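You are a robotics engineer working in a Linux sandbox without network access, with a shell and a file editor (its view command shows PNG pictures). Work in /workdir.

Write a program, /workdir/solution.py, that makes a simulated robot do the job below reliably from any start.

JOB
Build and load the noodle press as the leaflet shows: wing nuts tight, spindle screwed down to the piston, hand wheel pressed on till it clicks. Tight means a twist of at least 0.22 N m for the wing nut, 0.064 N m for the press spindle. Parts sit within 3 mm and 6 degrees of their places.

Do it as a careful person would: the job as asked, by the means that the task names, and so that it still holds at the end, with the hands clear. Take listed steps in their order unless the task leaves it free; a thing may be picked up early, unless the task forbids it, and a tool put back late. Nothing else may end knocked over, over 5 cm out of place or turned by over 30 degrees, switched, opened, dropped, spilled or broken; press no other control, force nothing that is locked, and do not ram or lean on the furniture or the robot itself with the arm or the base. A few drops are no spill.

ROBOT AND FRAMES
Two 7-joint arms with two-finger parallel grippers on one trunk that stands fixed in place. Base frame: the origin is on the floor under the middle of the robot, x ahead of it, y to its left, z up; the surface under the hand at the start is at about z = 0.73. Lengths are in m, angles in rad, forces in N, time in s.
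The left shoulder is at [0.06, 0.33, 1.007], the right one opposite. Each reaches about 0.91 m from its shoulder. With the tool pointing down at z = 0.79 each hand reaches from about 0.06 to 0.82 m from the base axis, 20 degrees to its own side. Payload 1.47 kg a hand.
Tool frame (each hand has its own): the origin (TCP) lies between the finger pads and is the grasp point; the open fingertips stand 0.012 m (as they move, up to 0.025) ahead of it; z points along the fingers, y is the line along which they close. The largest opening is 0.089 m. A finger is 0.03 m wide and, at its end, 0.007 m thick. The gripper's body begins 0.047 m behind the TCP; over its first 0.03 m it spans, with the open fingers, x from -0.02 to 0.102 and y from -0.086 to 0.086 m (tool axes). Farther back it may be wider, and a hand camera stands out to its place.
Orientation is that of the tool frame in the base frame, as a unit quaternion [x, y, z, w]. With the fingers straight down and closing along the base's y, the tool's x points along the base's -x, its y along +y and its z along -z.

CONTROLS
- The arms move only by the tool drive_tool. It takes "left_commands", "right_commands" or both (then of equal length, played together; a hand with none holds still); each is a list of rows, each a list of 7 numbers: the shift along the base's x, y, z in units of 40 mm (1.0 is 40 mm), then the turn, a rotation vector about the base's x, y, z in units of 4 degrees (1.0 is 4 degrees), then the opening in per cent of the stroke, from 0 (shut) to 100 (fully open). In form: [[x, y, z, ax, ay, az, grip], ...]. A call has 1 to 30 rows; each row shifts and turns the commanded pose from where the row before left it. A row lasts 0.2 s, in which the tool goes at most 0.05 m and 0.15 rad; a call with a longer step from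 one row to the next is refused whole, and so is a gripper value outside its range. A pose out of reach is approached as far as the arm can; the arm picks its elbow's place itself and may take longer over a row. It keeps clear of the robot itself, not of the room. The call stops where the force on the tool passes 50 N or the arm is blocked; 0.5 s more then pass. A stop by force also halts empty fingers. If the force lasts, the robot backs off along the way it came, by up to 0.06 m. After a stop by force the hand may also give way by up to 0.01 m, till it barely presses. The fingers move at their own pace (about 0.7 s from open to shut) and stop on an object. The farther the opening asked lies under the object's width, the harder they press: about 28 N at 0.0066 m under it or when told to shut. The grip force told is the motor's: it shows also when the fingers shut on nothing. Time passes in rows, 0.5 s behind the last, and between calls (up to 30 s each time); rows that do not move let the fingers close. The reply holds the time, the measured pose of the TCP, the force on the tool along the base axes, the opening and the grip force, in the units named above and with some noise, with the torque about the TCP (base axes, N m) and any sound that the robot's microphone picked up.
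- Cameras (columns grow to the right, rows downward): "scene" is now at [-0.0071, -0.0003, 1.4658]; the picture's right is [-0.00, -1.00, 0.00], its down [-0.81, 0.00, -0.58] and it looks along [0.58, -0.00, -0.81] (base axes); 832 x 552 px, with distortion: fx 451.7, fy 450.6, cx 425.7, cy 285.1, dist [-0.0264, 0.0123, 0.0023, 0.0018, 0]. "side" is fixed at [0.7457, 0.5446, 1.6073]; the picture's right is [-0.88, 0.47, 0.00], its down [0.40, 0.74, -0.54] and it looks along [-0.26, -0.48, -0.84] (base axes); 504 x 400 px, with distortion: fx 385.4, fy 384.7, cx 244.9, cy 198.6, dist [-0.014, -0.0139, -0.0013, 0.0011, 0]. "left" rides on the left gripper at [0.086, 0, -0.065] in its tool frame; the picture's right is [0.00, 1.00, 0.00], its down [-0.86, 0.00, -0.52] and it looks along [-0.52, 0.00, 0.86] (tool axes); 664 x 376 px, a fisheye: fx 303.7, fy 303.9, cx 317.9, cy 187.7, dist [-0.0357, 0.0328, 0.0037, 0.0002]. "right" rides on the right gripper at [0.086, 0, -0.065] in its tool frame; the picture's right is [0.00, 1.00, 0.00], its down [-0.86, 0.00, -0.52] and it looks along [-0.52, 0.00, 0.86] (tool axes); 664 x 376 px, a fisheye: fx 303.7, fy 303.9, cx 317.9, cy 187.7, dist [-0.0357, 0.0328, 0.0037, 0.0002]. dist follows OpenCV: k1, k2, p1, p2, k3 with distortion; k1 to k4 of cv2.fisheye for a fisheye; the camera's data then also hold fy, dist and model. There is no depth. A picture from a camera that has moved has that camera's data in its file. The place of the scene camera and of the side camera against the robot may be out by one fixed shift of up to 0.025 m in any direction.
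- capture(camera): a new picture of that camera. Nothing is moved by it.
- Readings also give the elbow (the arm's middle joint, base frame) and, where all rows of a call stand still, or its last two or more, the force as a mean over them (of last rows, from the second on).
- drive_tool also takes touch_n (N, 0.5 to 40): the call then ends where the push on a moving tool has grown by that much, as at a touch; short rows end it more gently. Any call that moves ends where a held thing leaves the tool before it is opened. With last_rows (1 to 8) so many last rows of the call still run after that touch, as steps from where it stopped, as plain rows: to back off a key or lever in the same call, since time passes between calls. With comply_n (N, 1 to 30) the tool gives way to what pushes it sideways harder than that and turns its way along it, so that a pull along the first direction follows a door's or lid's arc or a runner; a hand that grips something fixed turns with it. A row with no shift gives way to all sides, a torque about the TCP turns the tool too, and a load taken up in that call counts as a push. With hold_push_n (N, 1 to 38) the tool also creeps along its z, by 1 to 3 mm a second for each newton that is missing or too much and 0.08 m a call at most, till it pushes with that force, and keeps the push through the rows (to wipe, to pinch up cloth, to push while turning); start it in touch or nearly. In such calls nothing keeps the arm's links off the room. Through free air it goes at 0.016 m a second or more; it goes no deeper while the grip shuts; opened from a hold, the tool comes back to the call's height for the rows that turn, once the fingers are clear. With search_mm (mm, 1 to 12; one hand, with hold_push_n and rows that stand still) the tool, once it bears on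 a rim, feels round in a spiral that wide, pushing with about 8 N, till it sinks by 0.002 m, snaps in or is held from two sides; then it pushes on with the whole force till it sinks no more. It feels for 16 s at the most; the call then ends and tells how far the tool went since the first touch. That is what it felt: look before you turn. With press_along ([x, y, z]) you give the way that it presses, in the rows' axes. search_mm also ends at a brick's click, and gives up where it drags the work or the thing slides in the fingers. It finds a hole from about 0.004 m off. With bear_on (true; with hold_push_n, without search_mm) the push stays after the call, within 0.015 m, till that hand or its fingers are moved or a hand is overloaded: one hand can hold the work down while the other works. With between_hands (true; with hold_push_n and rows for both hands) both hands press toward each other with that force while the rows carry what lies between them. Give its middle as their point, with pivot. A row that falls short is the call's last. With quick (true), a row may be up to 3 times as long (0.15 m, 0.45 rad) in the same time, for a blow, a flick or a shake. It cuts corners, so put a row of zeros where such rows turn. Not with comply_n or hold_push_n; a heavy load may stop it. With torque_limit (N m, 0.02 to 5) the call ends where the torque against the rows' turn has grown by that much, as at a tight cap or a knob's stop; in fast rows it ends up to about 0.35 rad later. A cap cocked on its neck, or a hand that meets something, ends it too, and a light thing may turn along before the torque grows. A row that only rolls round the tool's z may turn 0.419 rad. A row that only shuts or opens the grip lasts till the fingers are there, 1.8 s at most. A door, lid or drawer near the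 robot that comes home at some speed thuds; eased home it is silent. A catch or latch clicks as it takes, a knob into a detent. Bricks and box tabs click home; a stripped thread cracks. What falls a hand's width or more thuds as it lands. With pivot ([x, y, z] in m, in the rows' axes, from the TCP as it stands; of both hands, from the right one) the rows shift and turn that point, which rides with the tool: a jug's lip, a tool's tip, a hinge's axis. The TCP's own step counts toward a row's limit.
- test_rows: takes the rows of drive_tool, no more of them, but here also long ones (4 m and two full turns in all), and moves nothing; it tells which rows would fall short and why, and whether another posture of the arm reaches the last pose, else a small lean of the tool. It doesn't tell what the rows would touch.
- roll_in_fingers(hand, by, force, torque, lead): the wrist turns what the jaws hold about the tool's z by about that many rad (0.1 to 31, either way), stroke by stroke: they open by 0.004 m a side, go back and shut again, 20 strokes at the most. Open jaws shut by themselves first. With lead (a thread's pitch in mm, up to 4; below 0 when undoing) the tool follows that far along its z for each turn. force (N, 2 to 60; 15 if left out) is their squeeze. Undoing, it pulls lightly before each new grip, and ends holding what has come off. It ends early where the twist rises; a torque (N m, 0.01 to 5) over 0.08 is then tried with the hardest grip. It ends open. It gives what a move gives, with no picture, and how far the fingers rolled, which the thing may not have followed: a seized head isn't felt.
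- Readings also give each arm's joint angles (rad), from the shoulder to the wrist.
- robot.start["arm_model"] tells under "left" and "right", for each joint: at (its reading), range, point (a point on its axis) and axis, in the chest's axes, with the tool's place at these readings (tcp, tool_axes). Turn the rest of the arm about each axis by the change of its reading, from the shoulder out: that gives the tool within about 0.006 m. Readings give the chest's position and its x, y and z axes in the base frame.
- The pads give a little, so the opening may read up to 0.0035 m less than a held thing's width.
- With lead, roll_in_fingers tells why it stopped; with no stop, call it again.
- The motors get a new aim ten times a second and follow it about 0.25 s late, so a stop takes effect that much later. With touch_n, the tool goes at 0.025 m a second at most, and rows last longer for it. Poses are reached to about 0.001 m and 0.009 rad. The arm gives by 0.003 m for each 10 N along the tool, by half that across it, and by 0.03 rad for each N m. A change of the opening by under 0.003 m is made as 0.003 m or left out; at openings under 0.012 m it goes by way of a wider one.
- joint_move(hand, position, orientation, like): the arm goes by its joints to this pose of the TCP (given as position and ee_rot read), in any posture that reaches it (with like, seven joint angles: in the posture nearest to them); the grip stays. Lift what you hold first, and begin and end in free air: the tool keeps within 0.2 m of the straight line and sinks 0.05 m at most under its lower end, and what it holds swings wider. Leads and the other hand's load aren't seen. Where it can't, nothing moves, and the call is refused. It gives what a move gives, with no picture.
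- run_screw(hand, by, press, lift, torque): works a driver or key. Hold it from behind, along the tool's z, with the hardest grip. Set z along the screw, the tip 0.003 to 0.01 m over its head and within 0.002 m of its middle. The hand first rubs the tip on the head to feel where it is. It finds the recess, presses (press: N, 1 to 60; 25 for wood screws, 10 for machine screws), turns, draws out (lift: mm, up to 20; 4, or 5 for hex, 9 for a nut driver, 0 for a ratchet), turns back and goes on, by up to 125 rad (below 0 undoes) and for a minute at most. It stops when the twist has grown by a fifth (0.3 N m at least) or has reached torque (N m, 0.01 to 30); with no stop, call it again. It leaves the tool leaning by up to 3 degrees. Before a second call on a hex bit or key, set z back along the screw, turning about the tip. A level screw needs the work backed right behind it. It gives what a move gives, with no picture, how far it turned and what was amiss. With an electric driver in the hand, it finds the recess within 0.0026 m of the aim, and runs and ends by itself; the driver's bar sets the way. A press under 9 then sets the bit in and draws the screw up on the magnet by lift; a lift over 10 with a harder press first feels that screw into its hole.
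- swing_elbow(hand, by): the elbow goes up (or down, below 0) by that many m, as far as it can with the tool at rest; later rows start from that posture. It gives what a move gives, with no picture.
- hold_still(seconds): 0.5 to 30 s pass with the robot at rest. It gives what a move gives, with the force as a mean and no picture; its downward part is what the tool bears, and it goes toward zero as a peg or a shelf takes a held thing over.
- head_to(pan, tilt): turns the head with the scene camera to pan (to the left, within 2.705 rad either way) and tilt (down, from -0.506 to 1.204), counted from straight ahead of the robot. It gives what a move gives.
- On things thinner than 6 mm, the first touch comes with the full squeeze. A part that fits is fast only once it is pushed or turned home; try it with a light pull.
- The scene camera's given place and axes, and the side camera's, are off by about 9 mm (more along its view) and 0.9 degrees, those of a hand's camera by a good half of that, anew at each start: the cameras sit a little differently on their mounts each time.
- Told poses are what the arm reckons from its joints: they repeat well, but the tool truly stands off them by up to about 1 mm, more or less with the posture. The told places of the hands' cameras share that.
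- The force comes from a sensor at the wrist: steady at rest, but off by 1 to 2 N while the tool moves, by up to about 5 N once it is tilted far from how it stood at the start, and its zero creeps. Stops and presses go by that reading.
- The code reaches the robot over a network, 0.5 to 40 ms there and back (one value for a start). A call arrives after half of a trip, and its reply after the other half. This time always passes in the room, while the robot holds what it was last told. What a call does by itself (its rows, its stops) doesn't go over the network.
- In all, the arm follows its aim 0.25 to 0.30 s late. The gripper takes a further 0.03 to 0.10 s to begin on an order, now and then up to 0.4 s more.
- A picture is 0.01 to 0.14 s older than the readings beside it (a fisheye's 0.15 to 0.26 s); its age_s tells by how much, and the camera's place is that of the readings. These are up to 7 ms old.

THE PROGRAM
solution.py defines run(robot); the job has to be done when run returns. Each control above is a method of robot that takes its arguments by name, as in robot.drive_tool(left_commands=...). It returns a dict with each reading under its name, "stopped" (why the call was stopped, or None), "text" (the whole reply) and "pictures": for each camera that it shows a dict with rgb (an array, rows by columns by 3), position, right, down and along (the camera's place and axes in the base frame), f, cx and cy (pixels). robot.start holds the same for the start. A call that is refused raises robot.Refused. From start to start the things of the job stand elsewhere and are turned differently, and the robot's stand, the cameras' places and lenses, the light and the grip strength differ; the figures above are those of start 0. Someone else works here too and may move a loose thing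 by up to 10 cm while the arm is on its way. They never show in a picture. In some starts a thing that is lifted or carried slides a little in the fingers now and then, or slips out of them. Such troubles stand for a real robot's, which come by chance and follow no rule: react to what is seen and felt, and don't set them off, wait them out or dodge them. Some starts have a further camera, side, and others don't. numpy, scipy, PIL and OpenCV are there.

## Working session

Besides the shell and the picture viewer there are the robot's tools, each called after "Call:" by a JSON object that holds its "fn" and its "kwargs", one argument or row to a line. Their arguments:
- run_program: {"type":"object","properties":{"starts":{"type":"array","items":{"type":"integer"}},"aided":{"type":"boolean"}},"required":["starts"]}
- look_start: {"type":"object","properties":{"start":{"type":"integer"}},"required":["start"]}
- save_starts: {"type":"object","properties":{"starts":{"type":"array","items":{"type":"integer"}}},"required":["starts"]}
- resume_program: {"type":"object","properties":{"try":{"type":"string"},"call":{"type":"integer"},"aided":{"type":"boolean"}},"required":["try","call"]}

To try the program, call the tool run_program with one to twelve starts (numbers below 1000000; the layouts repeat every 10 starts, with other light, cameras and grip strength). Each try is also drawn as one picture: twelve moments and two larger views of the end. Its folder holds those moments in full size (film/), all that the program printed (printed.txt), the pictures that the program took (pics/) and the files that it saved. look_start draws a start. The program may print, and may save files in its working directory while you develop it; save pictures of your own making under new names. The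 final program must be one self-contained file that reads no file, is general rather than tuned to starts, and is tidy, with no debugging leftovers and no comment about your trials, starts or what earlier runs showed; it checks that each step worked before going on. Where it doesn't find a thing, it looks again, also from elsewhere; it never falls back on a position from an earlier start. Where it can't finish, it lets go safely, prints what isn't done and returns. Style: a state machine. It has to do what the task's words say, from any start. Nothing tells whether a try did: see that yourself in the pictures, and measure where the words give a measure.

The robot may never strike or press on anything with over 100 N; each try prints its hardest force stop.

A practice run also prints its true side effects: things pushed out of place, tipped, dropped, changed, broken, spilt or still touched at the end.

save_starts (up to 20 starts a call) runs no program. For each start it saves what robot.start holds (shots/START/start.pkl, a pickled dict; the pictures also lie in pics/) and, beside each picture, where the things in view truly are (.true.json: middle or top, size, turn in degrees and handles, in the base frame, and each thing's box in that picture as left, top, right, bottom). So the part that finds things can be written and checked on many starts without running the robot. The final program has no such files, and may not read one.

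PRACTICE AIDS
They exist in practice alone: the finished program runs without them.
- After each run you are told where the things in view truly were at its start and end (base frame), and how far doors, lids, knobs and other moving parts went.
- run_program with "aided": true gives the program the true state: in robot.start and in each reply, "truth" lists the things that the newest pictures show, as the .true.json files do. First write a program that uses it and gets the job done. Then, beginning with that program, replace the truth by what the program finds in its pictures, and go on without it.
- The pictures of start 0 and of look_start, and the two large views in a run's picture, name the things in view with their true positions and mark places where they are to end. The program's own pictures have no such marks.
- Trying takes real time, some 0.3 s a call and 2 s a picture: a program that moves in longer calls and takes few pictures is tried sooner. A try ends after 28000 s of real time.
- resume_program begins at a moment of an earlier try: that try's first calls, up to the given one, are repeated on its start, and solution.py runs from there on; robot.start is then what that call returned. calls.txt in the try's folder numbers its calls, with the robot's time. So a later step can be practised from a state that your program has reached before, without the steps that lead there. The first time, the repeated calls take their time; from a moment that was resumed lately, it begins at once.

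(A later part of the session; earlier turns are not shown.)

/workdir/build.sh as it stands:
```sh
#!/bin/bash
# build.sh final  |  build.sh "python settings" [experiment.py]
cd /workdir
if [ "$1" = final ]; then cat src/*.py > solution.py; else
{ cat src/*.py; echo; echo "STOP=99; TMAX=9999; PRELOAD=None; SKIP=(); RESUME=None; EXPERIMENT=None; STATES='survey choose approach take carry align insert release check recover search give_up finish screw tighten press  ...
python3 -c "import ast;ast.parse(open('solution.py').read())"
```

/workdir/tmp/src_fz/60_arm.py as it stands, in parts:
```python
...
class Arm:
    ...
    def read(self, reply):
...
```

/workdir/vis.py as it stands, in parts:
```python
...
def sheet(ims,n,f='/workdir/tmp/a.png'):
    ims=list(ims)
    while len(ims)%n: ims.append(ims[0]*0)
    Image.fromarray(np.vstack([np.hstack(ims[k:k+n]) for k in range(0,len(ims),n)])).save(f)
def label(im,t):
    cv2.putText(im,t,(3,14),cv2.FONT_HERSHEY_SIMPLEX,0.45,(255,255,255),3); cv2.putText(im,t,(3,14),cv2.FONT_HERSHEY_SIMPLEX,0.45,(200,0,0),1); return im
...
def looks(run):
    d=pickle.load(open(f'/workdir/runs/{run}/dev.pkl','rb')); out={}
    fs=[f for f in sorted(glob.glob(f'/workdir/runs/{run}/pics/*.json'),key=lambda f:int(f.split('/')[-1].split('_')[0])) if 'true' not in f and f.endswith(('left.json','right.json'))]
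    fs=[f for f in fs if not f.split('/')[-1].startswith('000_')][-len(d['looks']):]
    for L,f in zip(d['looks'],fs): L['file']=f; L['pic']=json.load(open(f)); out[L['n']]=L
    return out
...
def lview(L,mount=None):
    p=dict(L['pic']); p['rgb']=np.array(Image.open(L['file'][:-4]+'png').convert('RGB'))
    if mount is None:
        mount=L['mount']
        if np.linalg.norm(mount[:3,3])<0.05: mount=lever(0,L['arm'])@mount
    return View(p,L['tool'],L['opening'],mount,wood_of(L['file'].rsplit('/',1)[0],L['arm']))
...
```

View /workdir/tmp/a.png

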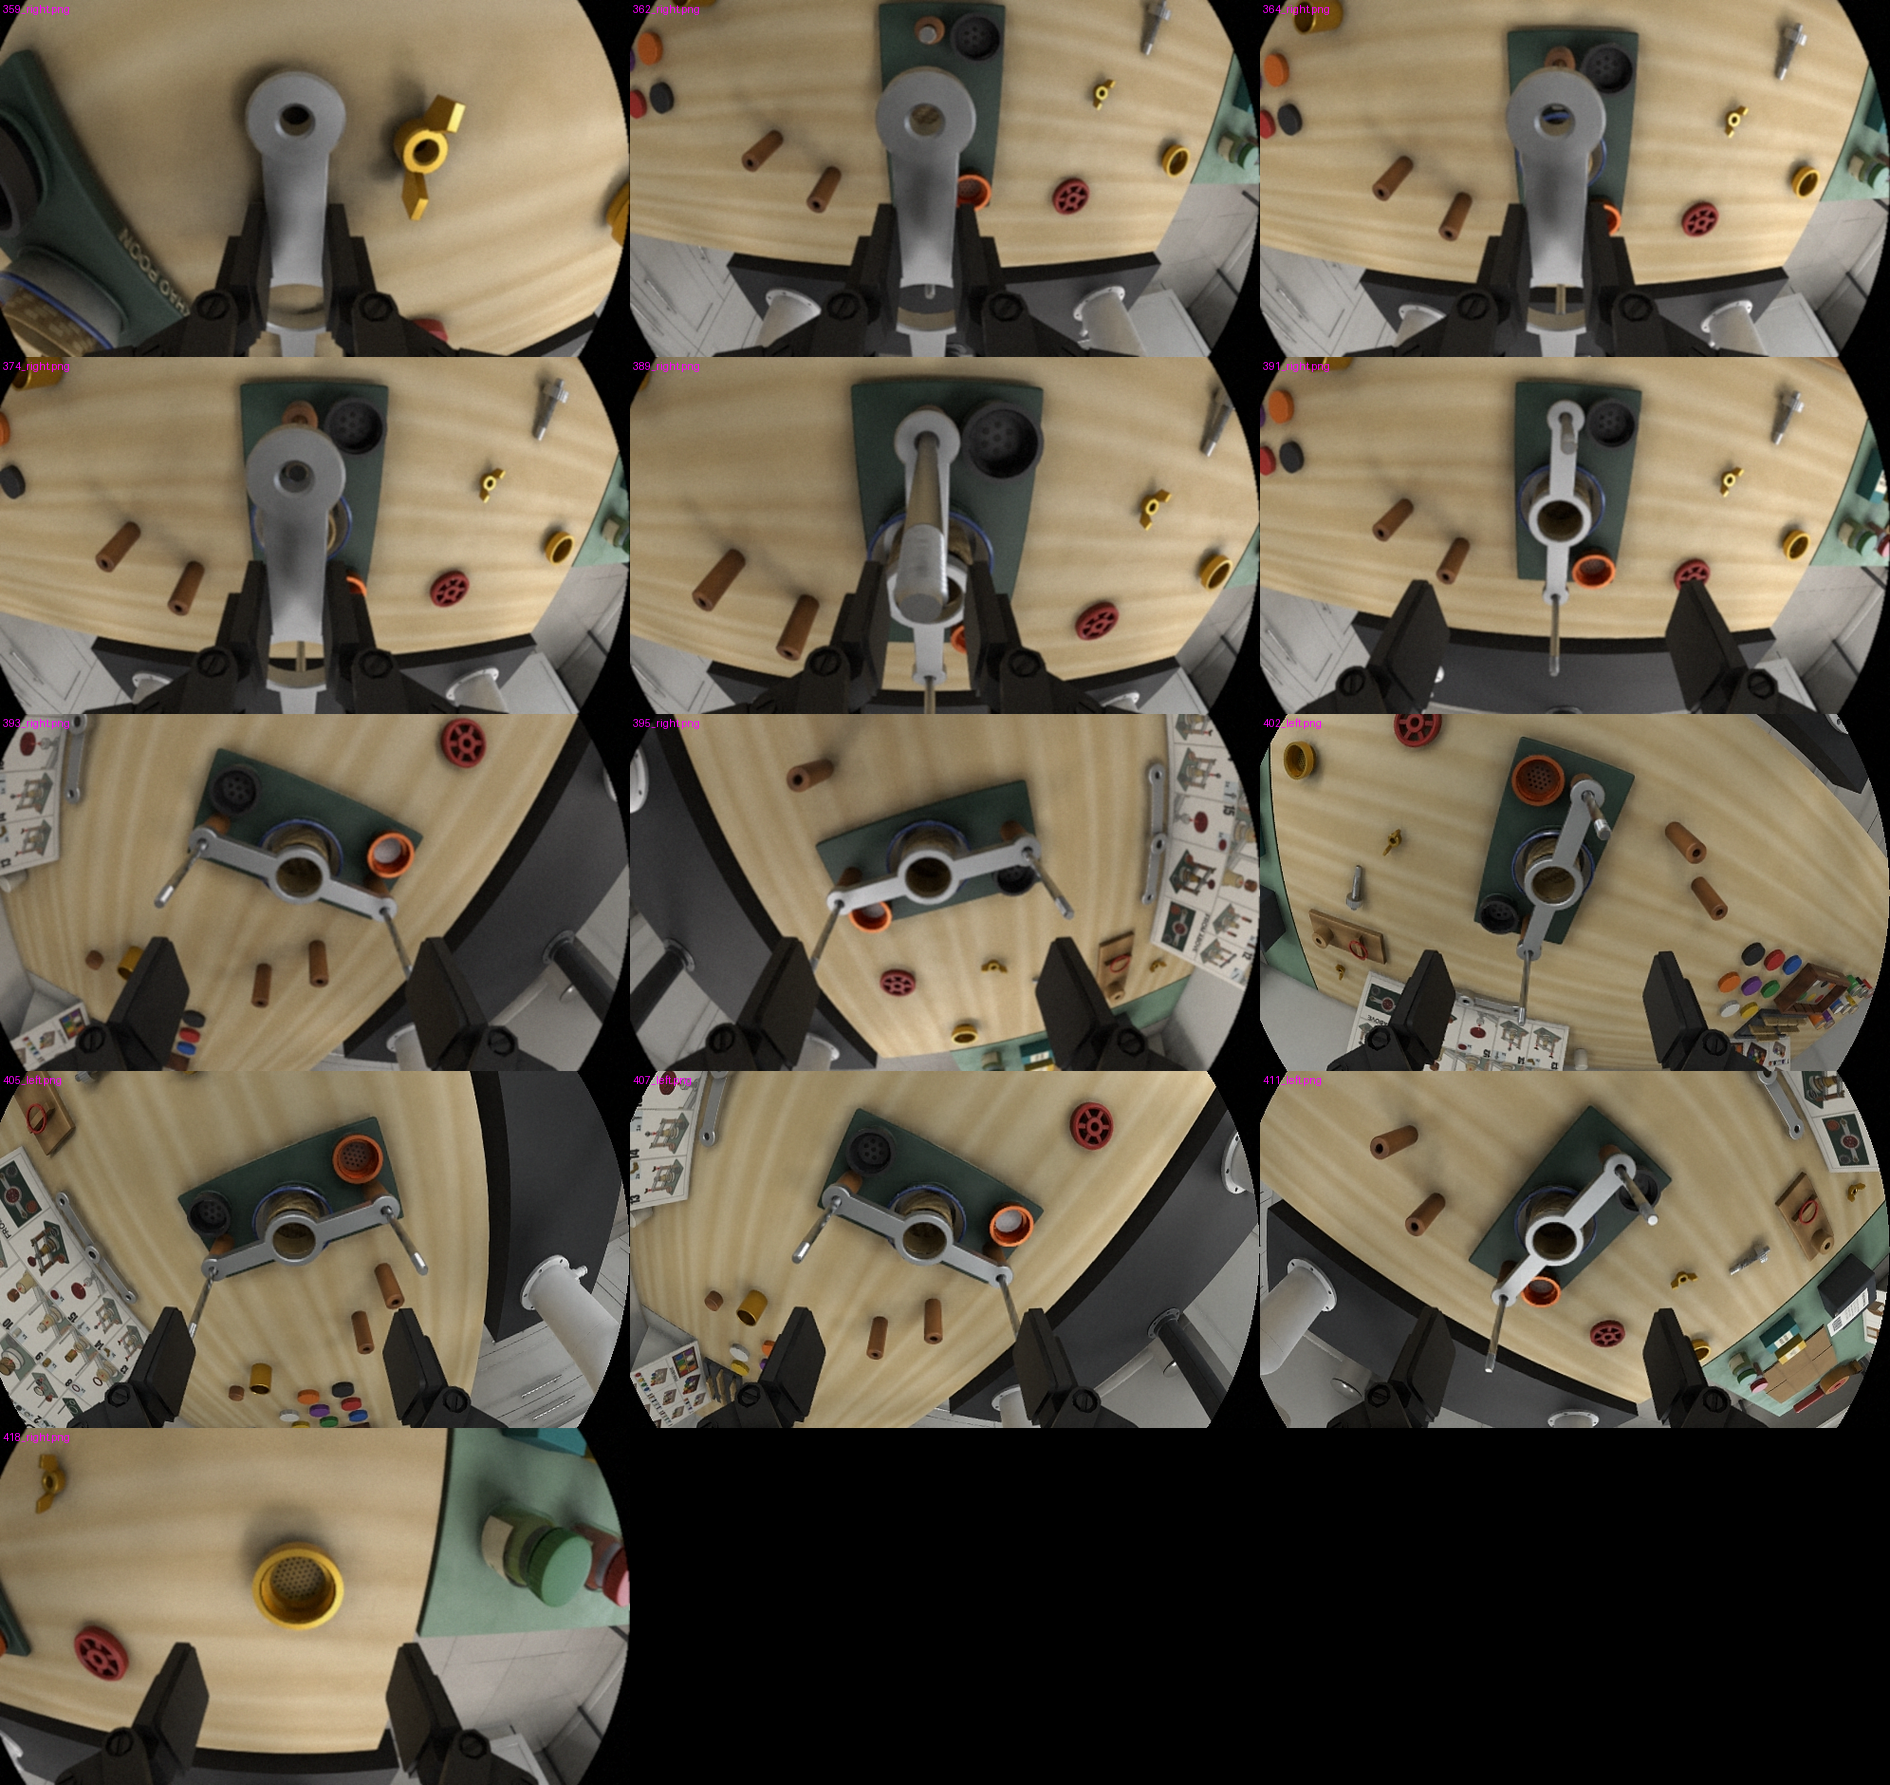

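```bash
cd /workdir; ./build.sh "STOP=9; TMAX=620"
```

```text
(no output)
```

Call:
{"fn": "run_program", "kwargs": {
  "starts": [70,72]
}}

```text
start 70: the program ran to its end; ended at 637 s after 323 calls; force stops 0; side effects: none; picture: runs/032_start70/film.png
truly, at the start (base frame, m): noodle press base middle [0.456, 0.031, 0.818], turned 1.0 degrees; noodle bowl middle [0.58, 0.177, 0.744], turned -83.0 degrees; bamboo sieve middle [0.555, 0.314, 0.749], turned -61.0 degrees; short pillar middle [0.665, 0.088, 0.755], turned -99.0 degrees; long pillar middle [0.428, 0.248, 0.765], turned -55.0 degrees; short pillar middle [0.765, 0.251, 0.755], turned 142.0 degrees; long pillar middle [0.374, 0.172, 0.765], turned 70.0 degrees; ring yoke middle [0.69, -0.053, 0.736], turned -90.0 degrees; press bridge middle [0.768, -0.02, 0.74], turned -90.0 degrees; brass die middle [0.414, -0.338, 0.742], turned 101.0 degrees; copper die middle [0.55, -0.33, 0.742], turned 149.0 degrees; black die middle [0.597, -0.16, 0.742], turned 90.0 degrees; red seal middle [0.717, -0.232, 0.756], turned -87.0 degrees; brass barrel middle [0.637, 0.324, 0.755], turned 178.0 degrees; rice dough middle [0.904, 0.259, 0.754], turned -66.0 degrees; wooden piston middle [0.728, 0.381, 0.742], turned 96.0 degrees
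truly, at the end (base frame, m): noodle press base middle [0.456, 0.031, 0.818], turned 1.0 degrees; noodle bowl middle [0.456, 0.044, 0.758], turned -110.0 degrees; bamboo sieve middle [0.457, 0.045, 0.767], turned -91.0 degrees; short pillar middle [0.362, 0.043, 0.769], turned -170.0 degrees; long pillar middle [0.428, 0.248, 0.765], turned -55.0 degrees; short pillar middle [0.551, 0.045, 0.769], turned -29.0 degrees; long pillar middle [0.374, 0.172, 0.765], turned 70.0 degrees; ring yoke middle [0.456, 0.044, 0.8], turned 0.0 degrees; press bridge middle [0.768, -0.02, 0.74], turned -90.0 degrees; brass die middle [0.414, -0.338, 0.742], turned 101.0 degrees; copper die middle [0.369, -0.002, 0.756], turned -150.0 degrees; black die middle [0.544, 0.0, 0.756], turned 121.0 degrees; red seal middle [0.717, -0.232, 0.756], turned -87.0 degrees; brass barrel middle [0.637, 0.324, 0.755], turned 178.0 degrees; rice dough middle [0.904, 0.259, 0.754], turned -66.0 degrees; wooden piston middle [0.728, 0.381, 0.742], turned 96.0 degrees
done 6 t 636.7 cpu 73 MB 258

start 72: the program ran to its end; ended at 507 s after 253 calls; force stops 0; side effects: none; picture: runs/032_start72/film.png
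truly, at the start (base frame, m): noodle press base middle [0.56, -0.063, 0.818], turned -88.0 degrees; noodle bowl middle [0.33, 0.102, 0.744], turned -74.0 degrees; bamboo sieve middle [0.44, 0.366, 0.749], turned -87.0 degrees; short pillar middle [0.584, 0.129, 0.755], turned -59.0 degrees; long pillar middle [0.578, 0.208, 0.765], turned -27.0 degrees; short pillar middle [0.866, 0.302, 0.755], turned 169.0 degrees; long pillar middle [0.489, 0.255, 0.765], turned -165.0 degrees; ring yoke middle [0.689, -0.014, 0.736], turned -88.0 degrees; press bridge middle [0.761, 0.036, 0.74], turned -93.0 degrees; brass die middle [0.413, -0.098, 0.742], turned -148.0 degrees; copper die middle [0.485, -0.362, 0.742], turned -24.0 degrees; black die middle [0.564, -0.278, 0.742], turned 16.0 degrees; red seal middle [0.721, -0.245, 0.756], turned -90.0 degrees; brass barrel middle [0.585, 0.325, 0.755], turned -7.0 degrees; rice dough middle [0.627, 0.385, 0.754], turned 40.0 degrees; wooden piston middle [0.737, 0.341, 0.742], turned -125.0 degrees
truly, at the end (base frame, m): noodle press base middle [0.56, -0.063, 0.818], turned -88.0 degrees; noodle bowl middle [0.573, -0.064, 0.758], turned -178.0 degrees; bamboo sieve middle [0.573, -0.063, 0.767], turned -131.0 degrees; short pillar middle [0.57, 0.033, 0.769], turned 55.0 degrees; long pillar middle [0.578, 0.208, 0.765], turned -27.0 degrees; short pillar middle [0.576, -0.158, 0.769], turned 162.0 degrees; long pillar middle [0.489, 0.255, 0.765], turned -165.0 degrees; ring yoke middle [0.573, -0.063, 0.8], turned 92.0 degrees; press bridge middle [0.761, 0.036, 0.74], turned -93.0 degrees; brass die middle [0.573, -0.063, 0.806], turned -143.0 degrees; copper die middle [0.525, 0.024, 0.756], turned 38.0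 degrees; black die middle [0.531, -0.152, 0.756], turned 47.0 degrees; red seal middle [0.571, -0.062, 0.813], turned -119.0 degrees; brass barrel middle [0.585, 0.325, 0.755], turned -7.0 degrees; rice dough middle [0.627, 0.385, 0.754], turned 40.0 degrees; wooden piston middle [0.737, 0.341, 0.742], turned -125.0 degrees
done 9 t 507.4 cpu 61 MB 258
```

```bash
cd /workdir; grep -a -n -E "^(choose|approach|take|carry|align|insert|release|check|recover|search|divert)|fit base|fit yoke|height|PLAN|TROUBLE|inhand" runs/032_start70/log.txt | awk '/\[5\]/{p=1} p' | cut -c1-210 | head -90
```

```text
289:choose [5] short pillar #181
290:  PLAN short pillar F left cost 1.5 (0.1 0.2 1.2) w 0.0246 lean -30/-0 tip [ 0.  0. 27.] drop 0.003 | sw30 r44 s0.537 b0.60 | sw30 r-56 s0.408 b0.54 cpu 3.7
291:approach [5] short pillar #181
297:take [5] short pillar #185
306:    inhand short pillar 0.0015 0.57 d [-0.12  0.64  0.46] rot [ 0.    0.23 -0.  ]
307:carry [5] short pillar #192
313:align [5] short pillar #197
314:    inhand short pillar 0.0015 0.69 d [-0.01 -0.03 -0.49] rot [-0.   -0.47  0.  ]
315:    inhand short pillar 0.008 0.69 d [-0.01 -0.03 -0.49] rot [ 0.   -0.47  0.  ]
316:    fit base 0.71 d [ 0.08 -0.21  0.  ] rot [ 0.    0.   -0.05] at [0.4574, 0.0309, 0.73]
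317:insert [5] short pillar #197
327:    inhand short pillar 0.0015 0.68 d [-0.06 -0.02 -0.48] rot [ 0.   -0.52 -0.  ]
328:    inhand short pillar 0.008 0.68 d [-0.06 -0.02 -0.48] rot [-0.   -0.52  0.  ]
338:    inhand short pillar 0.0015 0.69 d [-0.06  0.   -0.49] rot [-0.   -0.53 -0.  ]
339:    inhand short pillar 0.008 0.69 d [-0.06  0.   -0.49] rot [ 0.   -0.53 -0.  ]
349:    inhand short pillar 0.0015 0.71 d [-0.07  0.03 -0.5 ] rot [-0.   -0.55  0.  ]
350:    inhand short pillar 0.008 0.71 d [-0.07  0.03 -0.5 ] rot [ 0.   -0.55  0.  ]
356:  TROUBLE the part does not go into its seat
358:recover [5] short pillar #229
360:divert [5] short pillar #230
361:carry [5] short pillar #230
365:align [5] short pillar #233
366:    inhand short pillar 0.0015 0.67 d [-0.07  0.02 -0.64] rot [-0.   -0.68  0.  ]
367:    inhand short pillar 0.008 0.67 d [-0.07  0.02 -0.64] rot [-0.   -0.68  0.  ]
368:insert [5] short pillar #233
371:    height short pillar -0.4 drop 0.0 off [ 0.17 -0.2 ] calls 2 offset [191.99 -14.41   0.05]
372:release [5] short pillar #235
375:check [5] short pillar #237
378:choose [5] short pillar #238
379:  PLAN short pillar F right cost 1.9 (0.1 0.2 1.6) w 0.0246 lean -30/-0 tip [ 0.  0. 15.] drop 0.018 | sw30 r106 s0.375 b0.81 | sw30 r48 s0.449 b0.51 cpu 11.1
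380:approach [5] short pillar #238
387:take [5] short pillar #243
396:    inhand short pillar 0.0015 0.52 d [0.64 0.46 0.12] rot [-0.    1.71  0.  ]
397:carry [5] short pillar #250
403:align [5] short pillar #255
404:    inhand short pillar 0.0015 0.48 d [ 0.04  0.07 -0.18] rot [ 0.   -0.16 -0.  ]
405:    inhand short pillar 0.008 0.48 d [ 0.04  0.07 -0.18] rot [ 0.   -0.16 -0.  ]
406:    fit base 0.66 d [-0.68  0.3   0.  ] rot [ 0.    0.   -0.06] at [0.4567, 0.0312, 0.73]
407:insert [5] short pillar #255
413:    height short pillar 18.1 drop 18.0 off [0.04 0.3 ] calls 5 offset [ 0.42 18.09  0.14]
414:release [5] short pillar #260
417:check [5] short pillar #262
423:choose [5] short pillar #265
424:choose [6] yoke #265
425:  PLAN yoke F right cost 1.5 (1.3 0.1 0.2) w 0.021 lean -0/-0 tip [47.  0.  3.] drop 0.0 | sw0 r-111 s0.594 b0.93 | sw0 r-40 s0.508 b0.88 cpu 1.4
426:approach [6] yoke #265
431:    fit yoke 0.52 d [-0.19 -0.52  0.  ] rot [0.   0.   0.07] at [0.6895, -0.0535, 0.73]
432:take [6] yoke #269
437:    fit yoke 0.44 d [-0.06  0.19  0.  ] rot [0.   0.   0.02] at [0.6895, -0.0533, 0.73]
440:    inhand yoke 0.0015 0.36 d [0.07 0.8  0.78] rot [-0.    0.41 -0.  ]
441:carry [6] yoke #275
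447:align [6] yoke #280
448:    inhand yoke 0.0015 0.43 d [-0.12  0.06 -1.02] rot [ 0.   -0.67 -0.  ]
449:    inhand yoke 0.008 0.43 d [-0.12  0.06 -1.02] rot [ 0.   -0.67 -0.  ]
450:    fit base 0.66 d [3.26 0.26 0.  ] rot [ 0.    0.   -0.07] at [0.4599, 0.0314, 0.73]
451:insert [6] yoke #280
461:    inhand yoke 0.0015 0.40 d [-0.15  0.1  -1.26] rot [ 0.   -0.86  0.  ]
462:    inhand yoke 0.008 0.40 d [-0.15  0.1  -1.26] rot [-0.   -0.86 -0.  ]
468:    height yoke 1.2 drop 0.0 off [-3.07 -0.8 ] calls 14 offset [3.1  1.18 0.81]
469:release [6] yoke #294
472:check [6] yoke #296
474:    fit yoke 0.62 d [-0.21  0.53  0.  ] rot [ 0.    0.   -0.16] at [0.4567, 0.0441, 0.794]
477:    fit yoke 0.73 d [-0.23  0.58  0.  ] rot [ 0.    0.   -0.18] at [0.4567, 0.0442, 0.794]
480:    fit yoke 0.70 d [-0.32  0.5   0.  ] rot [ 0.    0.   -0.12] at [0.4566, 0.0441, 0.794]
483:    fit yoke 0.69 d [-0.4   0.62  0.  ] rot [ 0.    0.   -0.15] at [0.4565, 0.0442, 0.794]
484:  TROUBLE the part is not seen where it was left
486:recover [6] yoke #303
490:search [6] yoke #306
506:    fit yoke 0.69 d [0.06 0.59 0.  ] rot [ 0.    0.   -0.08] at [0.4569, 0.0442, 0.794]
```

```bash
cd /workdir; awk '/^choose \[7\]/{p=1} p' runs/032_start72/log.txt | cut -c1-210 | head -90
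```

```text
choose [7] brass die #199
  PLAN brass die F right cost 1.0 (0.9 0.0 0.1) w 0.052 lean -0/-0 tip [ 0.  0. 13.] drop 0.003 | sw0 r-3 s0.347 b0.65 | sw0 r4 s0.507 b0.89 cpu 0.6
approach [7] brass die #199
  #200 t415  r n26  [0.3004, -0.501, 1.0992] F [-0.03, 0.03, 0.31] T [-0.02, 0.0, -0.02] w 0.0305 0.0 q [-148   54  142  -30   31] 
  #201 t418 joint_move r n0 {'hand': 'right', 'position': [0.3, -0.5, 1.1], 'like': [-0.6162969373960713, -0.6, 0.0, 2.2, 0.0, 1.55, -0.09269816179777246], 'orientation': [0.9659258262890682, -0.258819045102520
  #202 t420  r n3  [0.2999, -0.5, 1.1002] F [0.25, 0.19, 0.08] T [-0.03, 0.03, -0.02] w 0.0305 0.0 q [-34 -35  -1  -1  -5] 
  #203 t424  r n18  [0.4129, -0.0966, 0.8361] F [0.32, 0.41, 0.12] T [-0.04, -0.02, -0.01] w 0.074 0.0 q [-6  4 39 -4  6] 
  #204 capture
    fit brass die 0.67 d [-0.47  1.06  0.  ] rot [0. 0. 0.] at [0.4129, -0.096, 0.73]
take [7] brass die #204
  #205 t425  r n5  [0.4129, -0.0959, 0.8109] F [0.38, 0.29, 0.15] T [-0.03, 0.03, -0.02] w 0.074 0.0 q [-5  8 38 -9 10] 
  #206 t428  r n10 {'touch_n': 3.5} [0.4134, -0.0956, 0.7662] F [0.1, 0.4, 0.4] T [-0.06, 0.0, -0.01] w 0.074 0.0 q [ -1  16  33 -18  17] 
  #207 t429  r n4  [0.4132, -0.0957, 0.7662] F [0.13, 0.32, 0.36] T [-0.06, 0.02, -0.02] w 0.074 0.1 q [ -1  16  33 -18  17] 
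  #208 capture
    fit brass die 0.58 d [ 0.35 -0.21  0.  ] rot [0. 0. 0.] at [0.4133, -0.0962, 0.73]
  #209 t431  r n3  [0.4131, -0.0957, 0.7663] F [0.13, 0.21, 0.65] T [-0.01, 0.0, -0.01] w 0.052 27.7 q [ -1  16  33 -18  17] 
  #210 capture
    inhand brass die 0.0015 0.50 d [ 0.05 -0.66 -0.09] rot [-0.    0.13  0.  ]
carry [7] brass die #210
  #211 t433  r n8  [0.4128, -0.096, 0.8015] F [0.13, 0.26, -1.25] T [-0.03, 0.02, -0.02] w 0.052 27.4 q [ -3  10  36 -11  11] 
  #212 t436  r n14  [0.5462, -0.0782, 0.887] F [0.36, 0.29, -1.5] T [-0.01, 0.03, -0.02] w 0.052 28.1 q [ -5  23  36 -16   6] 
  #213 capture
  #214 t438  r n4  [0.5716, -0.0624, 0.8717] F [0.57, 0.31, -1.51] T [-0.03, 0.01, -0.02] w 0.052 28.2 q [ -1  30  34 -19   8] 
  #215 capture
align [7] brass die #215
    inhand brass die 0.0015 0.52 d [-0.01  0.06 -0.01] rot [-0.   -0.02  0.  ]
    inhand brass die 0.008 0.52 d [-0.01  0.06 -0.01] rot [ 0.   -0.03 -0.  ]
    fit base 0.56 d [-0.16  0.15  0.  ] rot [0.   0.   0.13] at [0.5589, -0.0618, 0.73]
    fit yoke 0.55 d [ 0.62 -0.6   0.  ] rot [0. 0. 0.] at [0.5717, -0.0617, 0.794]
insert [7] brass die #215
  #216 t440  r n5  [0.5724, -0.0619, 0.8461] F [0.24, 0.38, -1.33] T [-0.05, 0.03, -0.02] w 0.052 27.5 q [  0  32  33 -21   9] 
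  #217 t443  r n14 {'touch_n': 3.5} [0.5726, -0.0614, 0.8334] F [0.1, 0.4, -1.2] T [-0.06, 0.0, -0.01] w 0.052 28.1 q [  0  33  32 -22   9] 
    height brass die 3.1 drop 3.0 off [0.37 0.53] calls 2 offset [0.66 3.1  0.11]
release [7] brass die #217
  #218 t444  r n3  [0.5726, -0.0614, 0.8334] F [0.09, 0.37, -0.06] T [-0.06, 0.01, -0.01] w 0.0612 0.1 q [  0  33  32 -22   9] 
  #219 t447  r n10  [0.5726, -0.0617, 0.8835] F [0.18, 0.17, 0.22] T [-0.03, 0.03, -0.02] w 0.0612 0.1 q [ -1  29  34 -19   7] 
check [7] brass die #219
  #220 capture
    fit brass die 0.66 d [0.16 0.05 0.  ] rot [0. 0. 0.] at [0.5723, -0.0609, 0.794]
choose [7] brass die #220
choose [8] seal #220
  PLAN seal F right cost 2.1 (1.0 0.7 0.5) w 0.0112 lean -0/-0 tip [ 0. 14.  2.] drop 0.014 | sw0 r83 s0.577 b0.92 | sw0 r18 s0.503 b0.89 cpu 0.2
approach [8] seal #220
  #221 t449  r n3  [0.5725, -0.0618, 0.8834] F [0.22, 0.24, 0.13] T [-0.04, 0.01, -0.02] w 0.0225 0.1 q [ -1  29  34 -19   7] 
  #222 t453  r n17  [0.7074, -0.2433, 0.8507] F [0.34, 0.27, 0.12] T [-0.01, 0.03, -0.02] w 0.0225 0.1 q [-16  48  36 -29 -68] 
  #223 capture
    fit seal 0.74 d [-0.95 -0.25  0.  ] rot [0. 0. 0.] at [0.7206, -0.2439, 0.754]
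take [8] seal #223
  #224 t454  r n5  [0.7062, -0.2439, 0.8327] F [0.27, 0.33, 0.21] T [-0.05, 0.0, -0.01] w 0.0225 0.0 q [-16  49  36 -29 -68] 
  #225 t457  r n10 {'touch_n': 3.5} [0.7063, -0.2434, 0.7876] F [0.2, 0.3, 0.3] T [-0.04, 0.03, -0.02] w 0.0225 0.1 q [-15  53  34 -31 -66] 
  #226 t458  r n4  [0.7063, -0.2433, 0.7877] F [0.23, 0.3, 0.25] T [-0.05, 0.03, -0.01] w 0.0225 0.1 q [-15  53  34 -31 -66] 
  #227 capture
    fit seal 0.58 d [-0.15  0.59  0.  ] rot [0. 0. 0.] at [0.7205, -0.2433, 0.754]
  #228 t460  r n4  [0.7065, -0.2435, 0.7869] F [0.26, 0.28, 0.31] T [-0.03, 0.03, -0.02] w 0.0225 0.1 q [-15  53  34 -31 -66] 
  #229 t463  r n16 {'touch_n': 2.5} [0.7066, -0.2436, 0.7789] F [0.3, 0.3, 0.8] T [-0.05, 0.04, -0.01] w 0.0225 0.0 q [-15  54  33 -31 -67] stopped in row 16 (right hand): the force on the tool changed by as mu
  #230 t465  r n3  [0.7065, -0.2436, 0.7791] F [-0.01, 0.27, 1.05] T [-0.04, 0.05, -0.01] w 0.0112 28.9 q [-15  54  33 -31 -67] 
  #231 capture
    inhand seal 0.0015 0.56 d [-0.17 -0.56  0.16] rot [-0.   -1.71  0.  ]
carry [8] seal #231
  #232 t467  r n8  [0.7068, -0.2434, 0.8137] F [0.18, 0.32, 0.25] T [-0.04, 0.04, -0.01] w 0.0112 28.4 q [-15  51  34 -29 -67] 
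  #233 t471  r n18  [0.5413, -0.0745, 0.8881] F [0.41, 0.33, 0.04] T [-0.04, 0.01, -0.02] w 0.0105 27.9 q [ -5  23  38 -17  -8] 
  #234 capture
  #235 t473  r n4  [0.5619, -0.0521, 0.8726] F [0.55, 0.37, 0.12] T [-0.04, 0.02, -0.02] w 0.0105 28.0 q [ -1  30  36 -20  -5] 
  #236 capture
align [8] seal #236
    inhand seal 0.0015 0.60 d [ 0.05  0.22 -0.07] rot [-0.    0.53  0.  ]
    inhand seal 0.008 0.60 d [ 0.05  0.22 -0.07] rot [-0.    0.53  0.  ]
    fit base 0.58 d [ 0.35 -0.31  0.  ] rot [ 0.    0.   -0.07] at [0.5592, -0.0621, 0.73]
    fit brass die 0.61 d [-0.67  0.05  0.  ] rot [0. 0. 0.] at [0.572, -0.0612, 0.794]
loosen [8] seal #236
  #237 t474  r n5  [0.5616, -0.0526, 0.8461] F [0.34, 0.33, 0.18] T [-0.06, 0.05, -0.01] w 0.0105 27.8 q [  0  32  34 -22  -4] 
  #238 t476  r n3  [0.5614, -0.0519, 0.8463] F [0.29, 0.28, 0.2] T [-0.05, 0.04, -0.02] w 0.0215 0.0 q [  0  32  34 -21  -4] 
insert [8] seal #238
  #239 t477  r n4  [0.558, -0.0477, 0.8471] F [0.26, 0.29, 0.24] T [-0.06, 0.04, -0.02] w 0.0215 0.1 q [  0  31  34 -21  -3] 
  #240 t481  r n21 {'touch_n': 3.5} [0.5581, -0.0479, 0.8319] F [-0.2, 0.3, 0.7] T [-0.03, 0.02, -0.02] w 0.0215 0.1 q [  1  33  34 -22  -3] stopped in row 19 (right hand): the force on the tool changed by as m
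    height seal 0.8 drop 0.0 off [0.29 0.42] calls 2 offset [0.6  0.81 0.07]
wipe [8] seal #240
  #241 t482  r n3  [0.5581, -0.0479, 0.8319] F [0.02, 0.29, 0.58] T [-0.04, 0.02, -0.03] w 0.0215 0.0 q [  1  33  34 -22  -3] 
  #242 t484  r n3  [0.5577, -0.0476, 0.8319] F [-1.66, 1.79, 0.81] T [-0.01, 0.04, 0.0] w 0.044 0.1 q [  1  33  34 -22  -3] 
  #243 t485  r n3  [0.5574, -0.0482, 0.8319] F [-0.88, 1.23, 0.03] T [0.0, 0.05, -0.03] w 0.032 0.1 q [  1  33  34 -22  -3] 
  #244 t488  r n10  [0.5579, -0.0484, 0.8814] F [0.16, 0.3, 0.23] T [-0.07, 0.04, -0.02] w 0.032 0.0 q [ -1  28  36 -19  -6] 
  #245 capture
  #246 t489  r n3  [0.5579, -0.0484, 0.8814] F [0.23, 0.33, 0.2] T [-0.04, 0.03, -0.02] w 0.022 0.0 q [ -1  28  36 -19  -6] 
  #247 t491  r n5  [0.5581, -0.0484, 0.8618] F [0.23, 0.33, 0.25] T [-0.07, 0.02, -0.02] w 0.022 0.0 q [  0  30  35 -20  -4] 
  #248 t497  r n30 {'touch_n': 3.5} [0.5579, -0.0481, 0.8333] F [0.3, 0.2, 0.3] T [-0.03, 0.05, -0.01] w 0.022 0.0 q [  1  32  33 -22  -3] stopped in row 30 (right hand): the force on the tool changed by as mu
  #249 t499  r n3  [0.5577, -0.0478, 0.8337] F [-0.19, 0.65, 0.65] T [-0.03, 0.02, 0.0] w 0.0455 0.2 q [  1  32  33 -22  -3] 
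  #250 t500  r n3  [0.5577, -0.0479, 0.8337] F [0.1, 0.31, 0.39] T [-0.03, 0.02, -0.02] w 0.0328 0.1 q [  1  32  33 -22  -3] 
  #251 t503  r n10  [0.5578, -0.0484, 0.8817] F [0.16, 0.21, 0.29] T [-0.04, 0.04, -0.02] w 0.0328 0.0 q [  0  28  35 -19  -5] 
  #252 capture
choose [8] seal #252
```

```bash
cd /workdir; sed -n 313,356p runs/032_start70/log.txt | cut -c1-190 | grep -v inhand; cat > /tmp/v.py <<'E'
exec(open('/workdir/vis.py').read())
Ls=looks(sys.argv[1]); ims=[]
for n in map(int,sys.argv[2:]):
    v=lview(Ls[n]); im=(255*(v.rgb/255)**0.8).astype(np.uint8)[130:330,190:450]
    ims.append(label(np.ascontiguousarray(cv2.resize(im,None,fx=2.5,fy=2.5,interpolation=cv2.INTER_CUBIC)),str(n)))
sheet(ims,3)
E
cp /tmp/v.py zoom.py; python3 zoom.py 032_start72 227 231 234 236 245 252
```

```text
align [5] short pillar #197
    fit base 0.71 d [ 0.08 -0.21  0.  ] rot [ 0.    0.   -0.05] at [0.4574, 0.0309, 0.73]
insert [5] short pillar #197
  #198 t396  l n5  [0.5501, 0.0574, 0.9616] F [0.54, -0.19, -0.23] T [0.04, 0.05, -0.03] w 0.0239 28.3 q [-20   9  44  28 -71] 
  #199 t398  l n30 {'touch_n': 3.5} [0.55, 0.0574, 0.9529] F [0.3, -0.3, 0.2] T [0.03, 0.04, -0.04] w 0.0239 27.6 q [-19   9  44  28 -71] stopped in row 12 (left hand): the force on the tool
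  #200 t400  l n4  [0.5486, 0.0571, 0.9614] F [0.11, -0.19, -0.21] T [0.02, 0.02, -0.02] w 0.0239 28.1 q [-19   8  44  27 -70] 
  #201 t406  l n30 {'touch_n': 3.5} [0.549, 0.0572, 0.9349] F [0.4, -0.1, -0.3] T [0.02, 0.04, -0.03] w 0.0239 28.4 q [-19  11  43  27 -71] stopped in row 30 (left hand): the force on the to
  #202 t408  l n4  [0.549, 0.0571, 0.939] F [0.31, -0.08, -0.21] T [0.01, 0.02, -0.02] w 0.0239 27.8 q [-19  11  43  27 -71] 
  #203 t410  l n30 {'touch_n': 3.5} [0.5489, 0.0569, 0.9349] F [0.4, -0.1, -0.1] T [0.02, 0.04, -0.04] w 0.0239 27.6 q [-18  11  43  27 -71] stopped in row 6 (left hand): the force on the to
  #204 t411  l n4  [0.5495, 0.0576, 0.9389] F [-1.3, -1.02, -0.29] T [-0.03, 0.13, -0.06] w 0.0239 28.0 q [-19  11  44  28 -72] 
  #205 t413  l n30 {'touch_n': 3.5} [0.5493, 0.0577, 0.9351] F [-0.5, -1.0, 0.1] T [-0.01, 0.11, -0.06] w 0.0239 28.0 q [-19  11  44  28 -72] stopped in row 7 (left hand): the force on the t
  #206 capture
  #207 t414  l n4  [0.5496, 0.0571, 0.9381] F [-2.18, -0.52, -1.01] T [0.03, 0.14, -0.07] w 0.0239 27.6 q [-19  11  43  27 -71] 
  #208 t416  l n30 {'touch_n': 3.5} [0.5496, 0.0572, 0.9379] F [-0.7, -0.5, -0.4] T [0.05, 0.09, -0.05] w 0.0239 28.3 q [-19  11  43  27 -72] stopped in row 4 (left hand): the force on the t
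  #209 t417  l n4  [0.5496, 0.057, 0.938] F [-3.62, 0.43, -0.66] T [0.06, 0.2, -0.07] w 0.0239 27.9 q [-19  11  43  27 -72] 
  #210 t418  l n30 {'touch_n': 3.5} [0.5496, 0.0574, 0.9374] F [-2.7, 0.0, -0.6] T [0.08, 0.17, -0.06] w 0.0239 28.1 q [-19  11  43  27 -72] stopped in row 5 (left hand): the force on the to
  #211 t420  l n4  [0.5496, 0.0571, 0.9376] F [-5.25, 0.83, -1.29] T [0.08, 0.29, -0.09] w 0.0239 27.7 q [-18  11  43  27 -71] 
  #212 t421  l n30 {'touch_n': 3.5} [0.5494, 0.0571, 0.9374] F [-3.8, 0.7, 0.6] T [0.12, 0.24, -0.07] w 0.0239 28.0 q [-18  11  43  27 -71] stopped in row 3 (left hand): the force on the too
  #213 t422  l n4  [0.5498, 0.0572, 0.9376] F [-5.04, -0.2, -1.69] T [0.04, 0.23, -0.09] w 0.0239 28.0 q [-18  11  43  27 -71] 
  #214 t424  l n30 {'touch_n': 3.5} [0.5498, 0.0573, 0.9377] F [-0.9, -0.2, -0.4] T [0.04, 0.09, -0.04] w 0.0239 28.4 q [-18  11  43  27 -71] stopped in row 3 (left hand): the force on the t
  #215 capture
  #216 t425  l n4  [0.5495, 0.0573, 0.9381] F [-1.9, -1.33, -0.6] T [0.0, 0.12, -0.05] w 0.0239 27.9 q [-19  11  43  27 -71] 
  #217 t427  l n30 {'touch_n': 3.5} [0.5494, 0.0576, 0.9353] F [-0.5, -1.0, 0.1] T [0.08, 0.07, -0.02] w 0.0239 28.1 q [-19  11  43  27 -72] stopped in row 7 (left hand): the force on the to
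  #218 t428  l n4  [0.5497, 0.0575, 0.9374] F [-2.85, -1.64, -0.96] T [0.04, 0.15, -0.07] w 0.0239 28.0 q [-18  11  43  27 -71] 
  #219 t430  l n30 {'touch_n': 3.5} [0.5495, 0.0575, 0.9361] F [-2.0, -1.2, -0.8] T [0.01, 0.14, -0.07] w 0.0239 27.7 q [-18  11  43  27 -71] stopped in row 5 (left hand): the force on the t
  #220 t431  l n4  [0.5497, 0.0574, 0.9373] F [-4.07, -2.28, -1.72] T [0.01, 0.17, -0.07] w 0.0239 27.8 q [-19  11  43  27 -72] 
  #221 t432  l n30 {'touch_n': 3.5} [0.5497, 0.0572, 0.9374] F [-0.8, -0.8, -0.3] T [0.03, 0.06, -0.03] w 0.0239 28.1 q [-18  11  43  27 -71] stopped in row 4 (left hand): the force on the t
  #222 t434  l n4  [0.5494, 0.0572, 0.9381] F [-3.7, 0.06, 0.28] T [0.07, 0.2, -0.08] w 0.0239 27.6 q [-18  11  43  27 -71] 
  #223 t436  l n30 {'touch_n': 3.5} [0.5496, 0.0573, 0.9353] F [-2.8, 0.2, 0.8] T [0.05, 0.14, -0.06] w 0.0239 27.7 q [-18  11  43  27 -71] stopped in row 6 (left hand): the force on the too
  #224 capture
  #225 t437  l n4  [0.5497, 0.0573, 0.9366] F [-4.51, -0.9, -1.7] T [0.05, 0.19, -0.09] w 0.0239 28.0 q [-18  11  43  27 -71] 
  #226 t438  l n30 {'touch_n': 3.5} [0.5496, 0.0573, 0.9365] F [-4.5, -0.7, 0.9] T [0.05, 0.22, -0.08] w 0.0239 27.5 q [-18  11  43  27 -72] stopped in row 3 (left hand): the force on the to
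  #227 t440  l n4  [0.5495, 0.0573, 0.9365] F [-6.3, -1.5, -0.63] T [0.03, 0.33, -0.11] w 0.0239 28.1 q [-18  11  43  27 -72] 
  #228 t441  l n30 {'touch_n': 3.5} [0.5494, 0.0574, 0.9363] F [-0.5, -0.9, -0.4] T [0.07, 0.07, -0.03] w 0.0239 28.4 q [-18  11  43  27 -72] stopped in row 5 (left hand): the force on the t
  #229 t443  l n8  [0.5493, 0.0571, 0.9563] F [0.24, -0.19, 0.07] T [0.06, 0.01, -0.01] w 0.0239 27.8 q [-19   9  43  28 -71] 
  TROUBLE the part does not go into its seat
```

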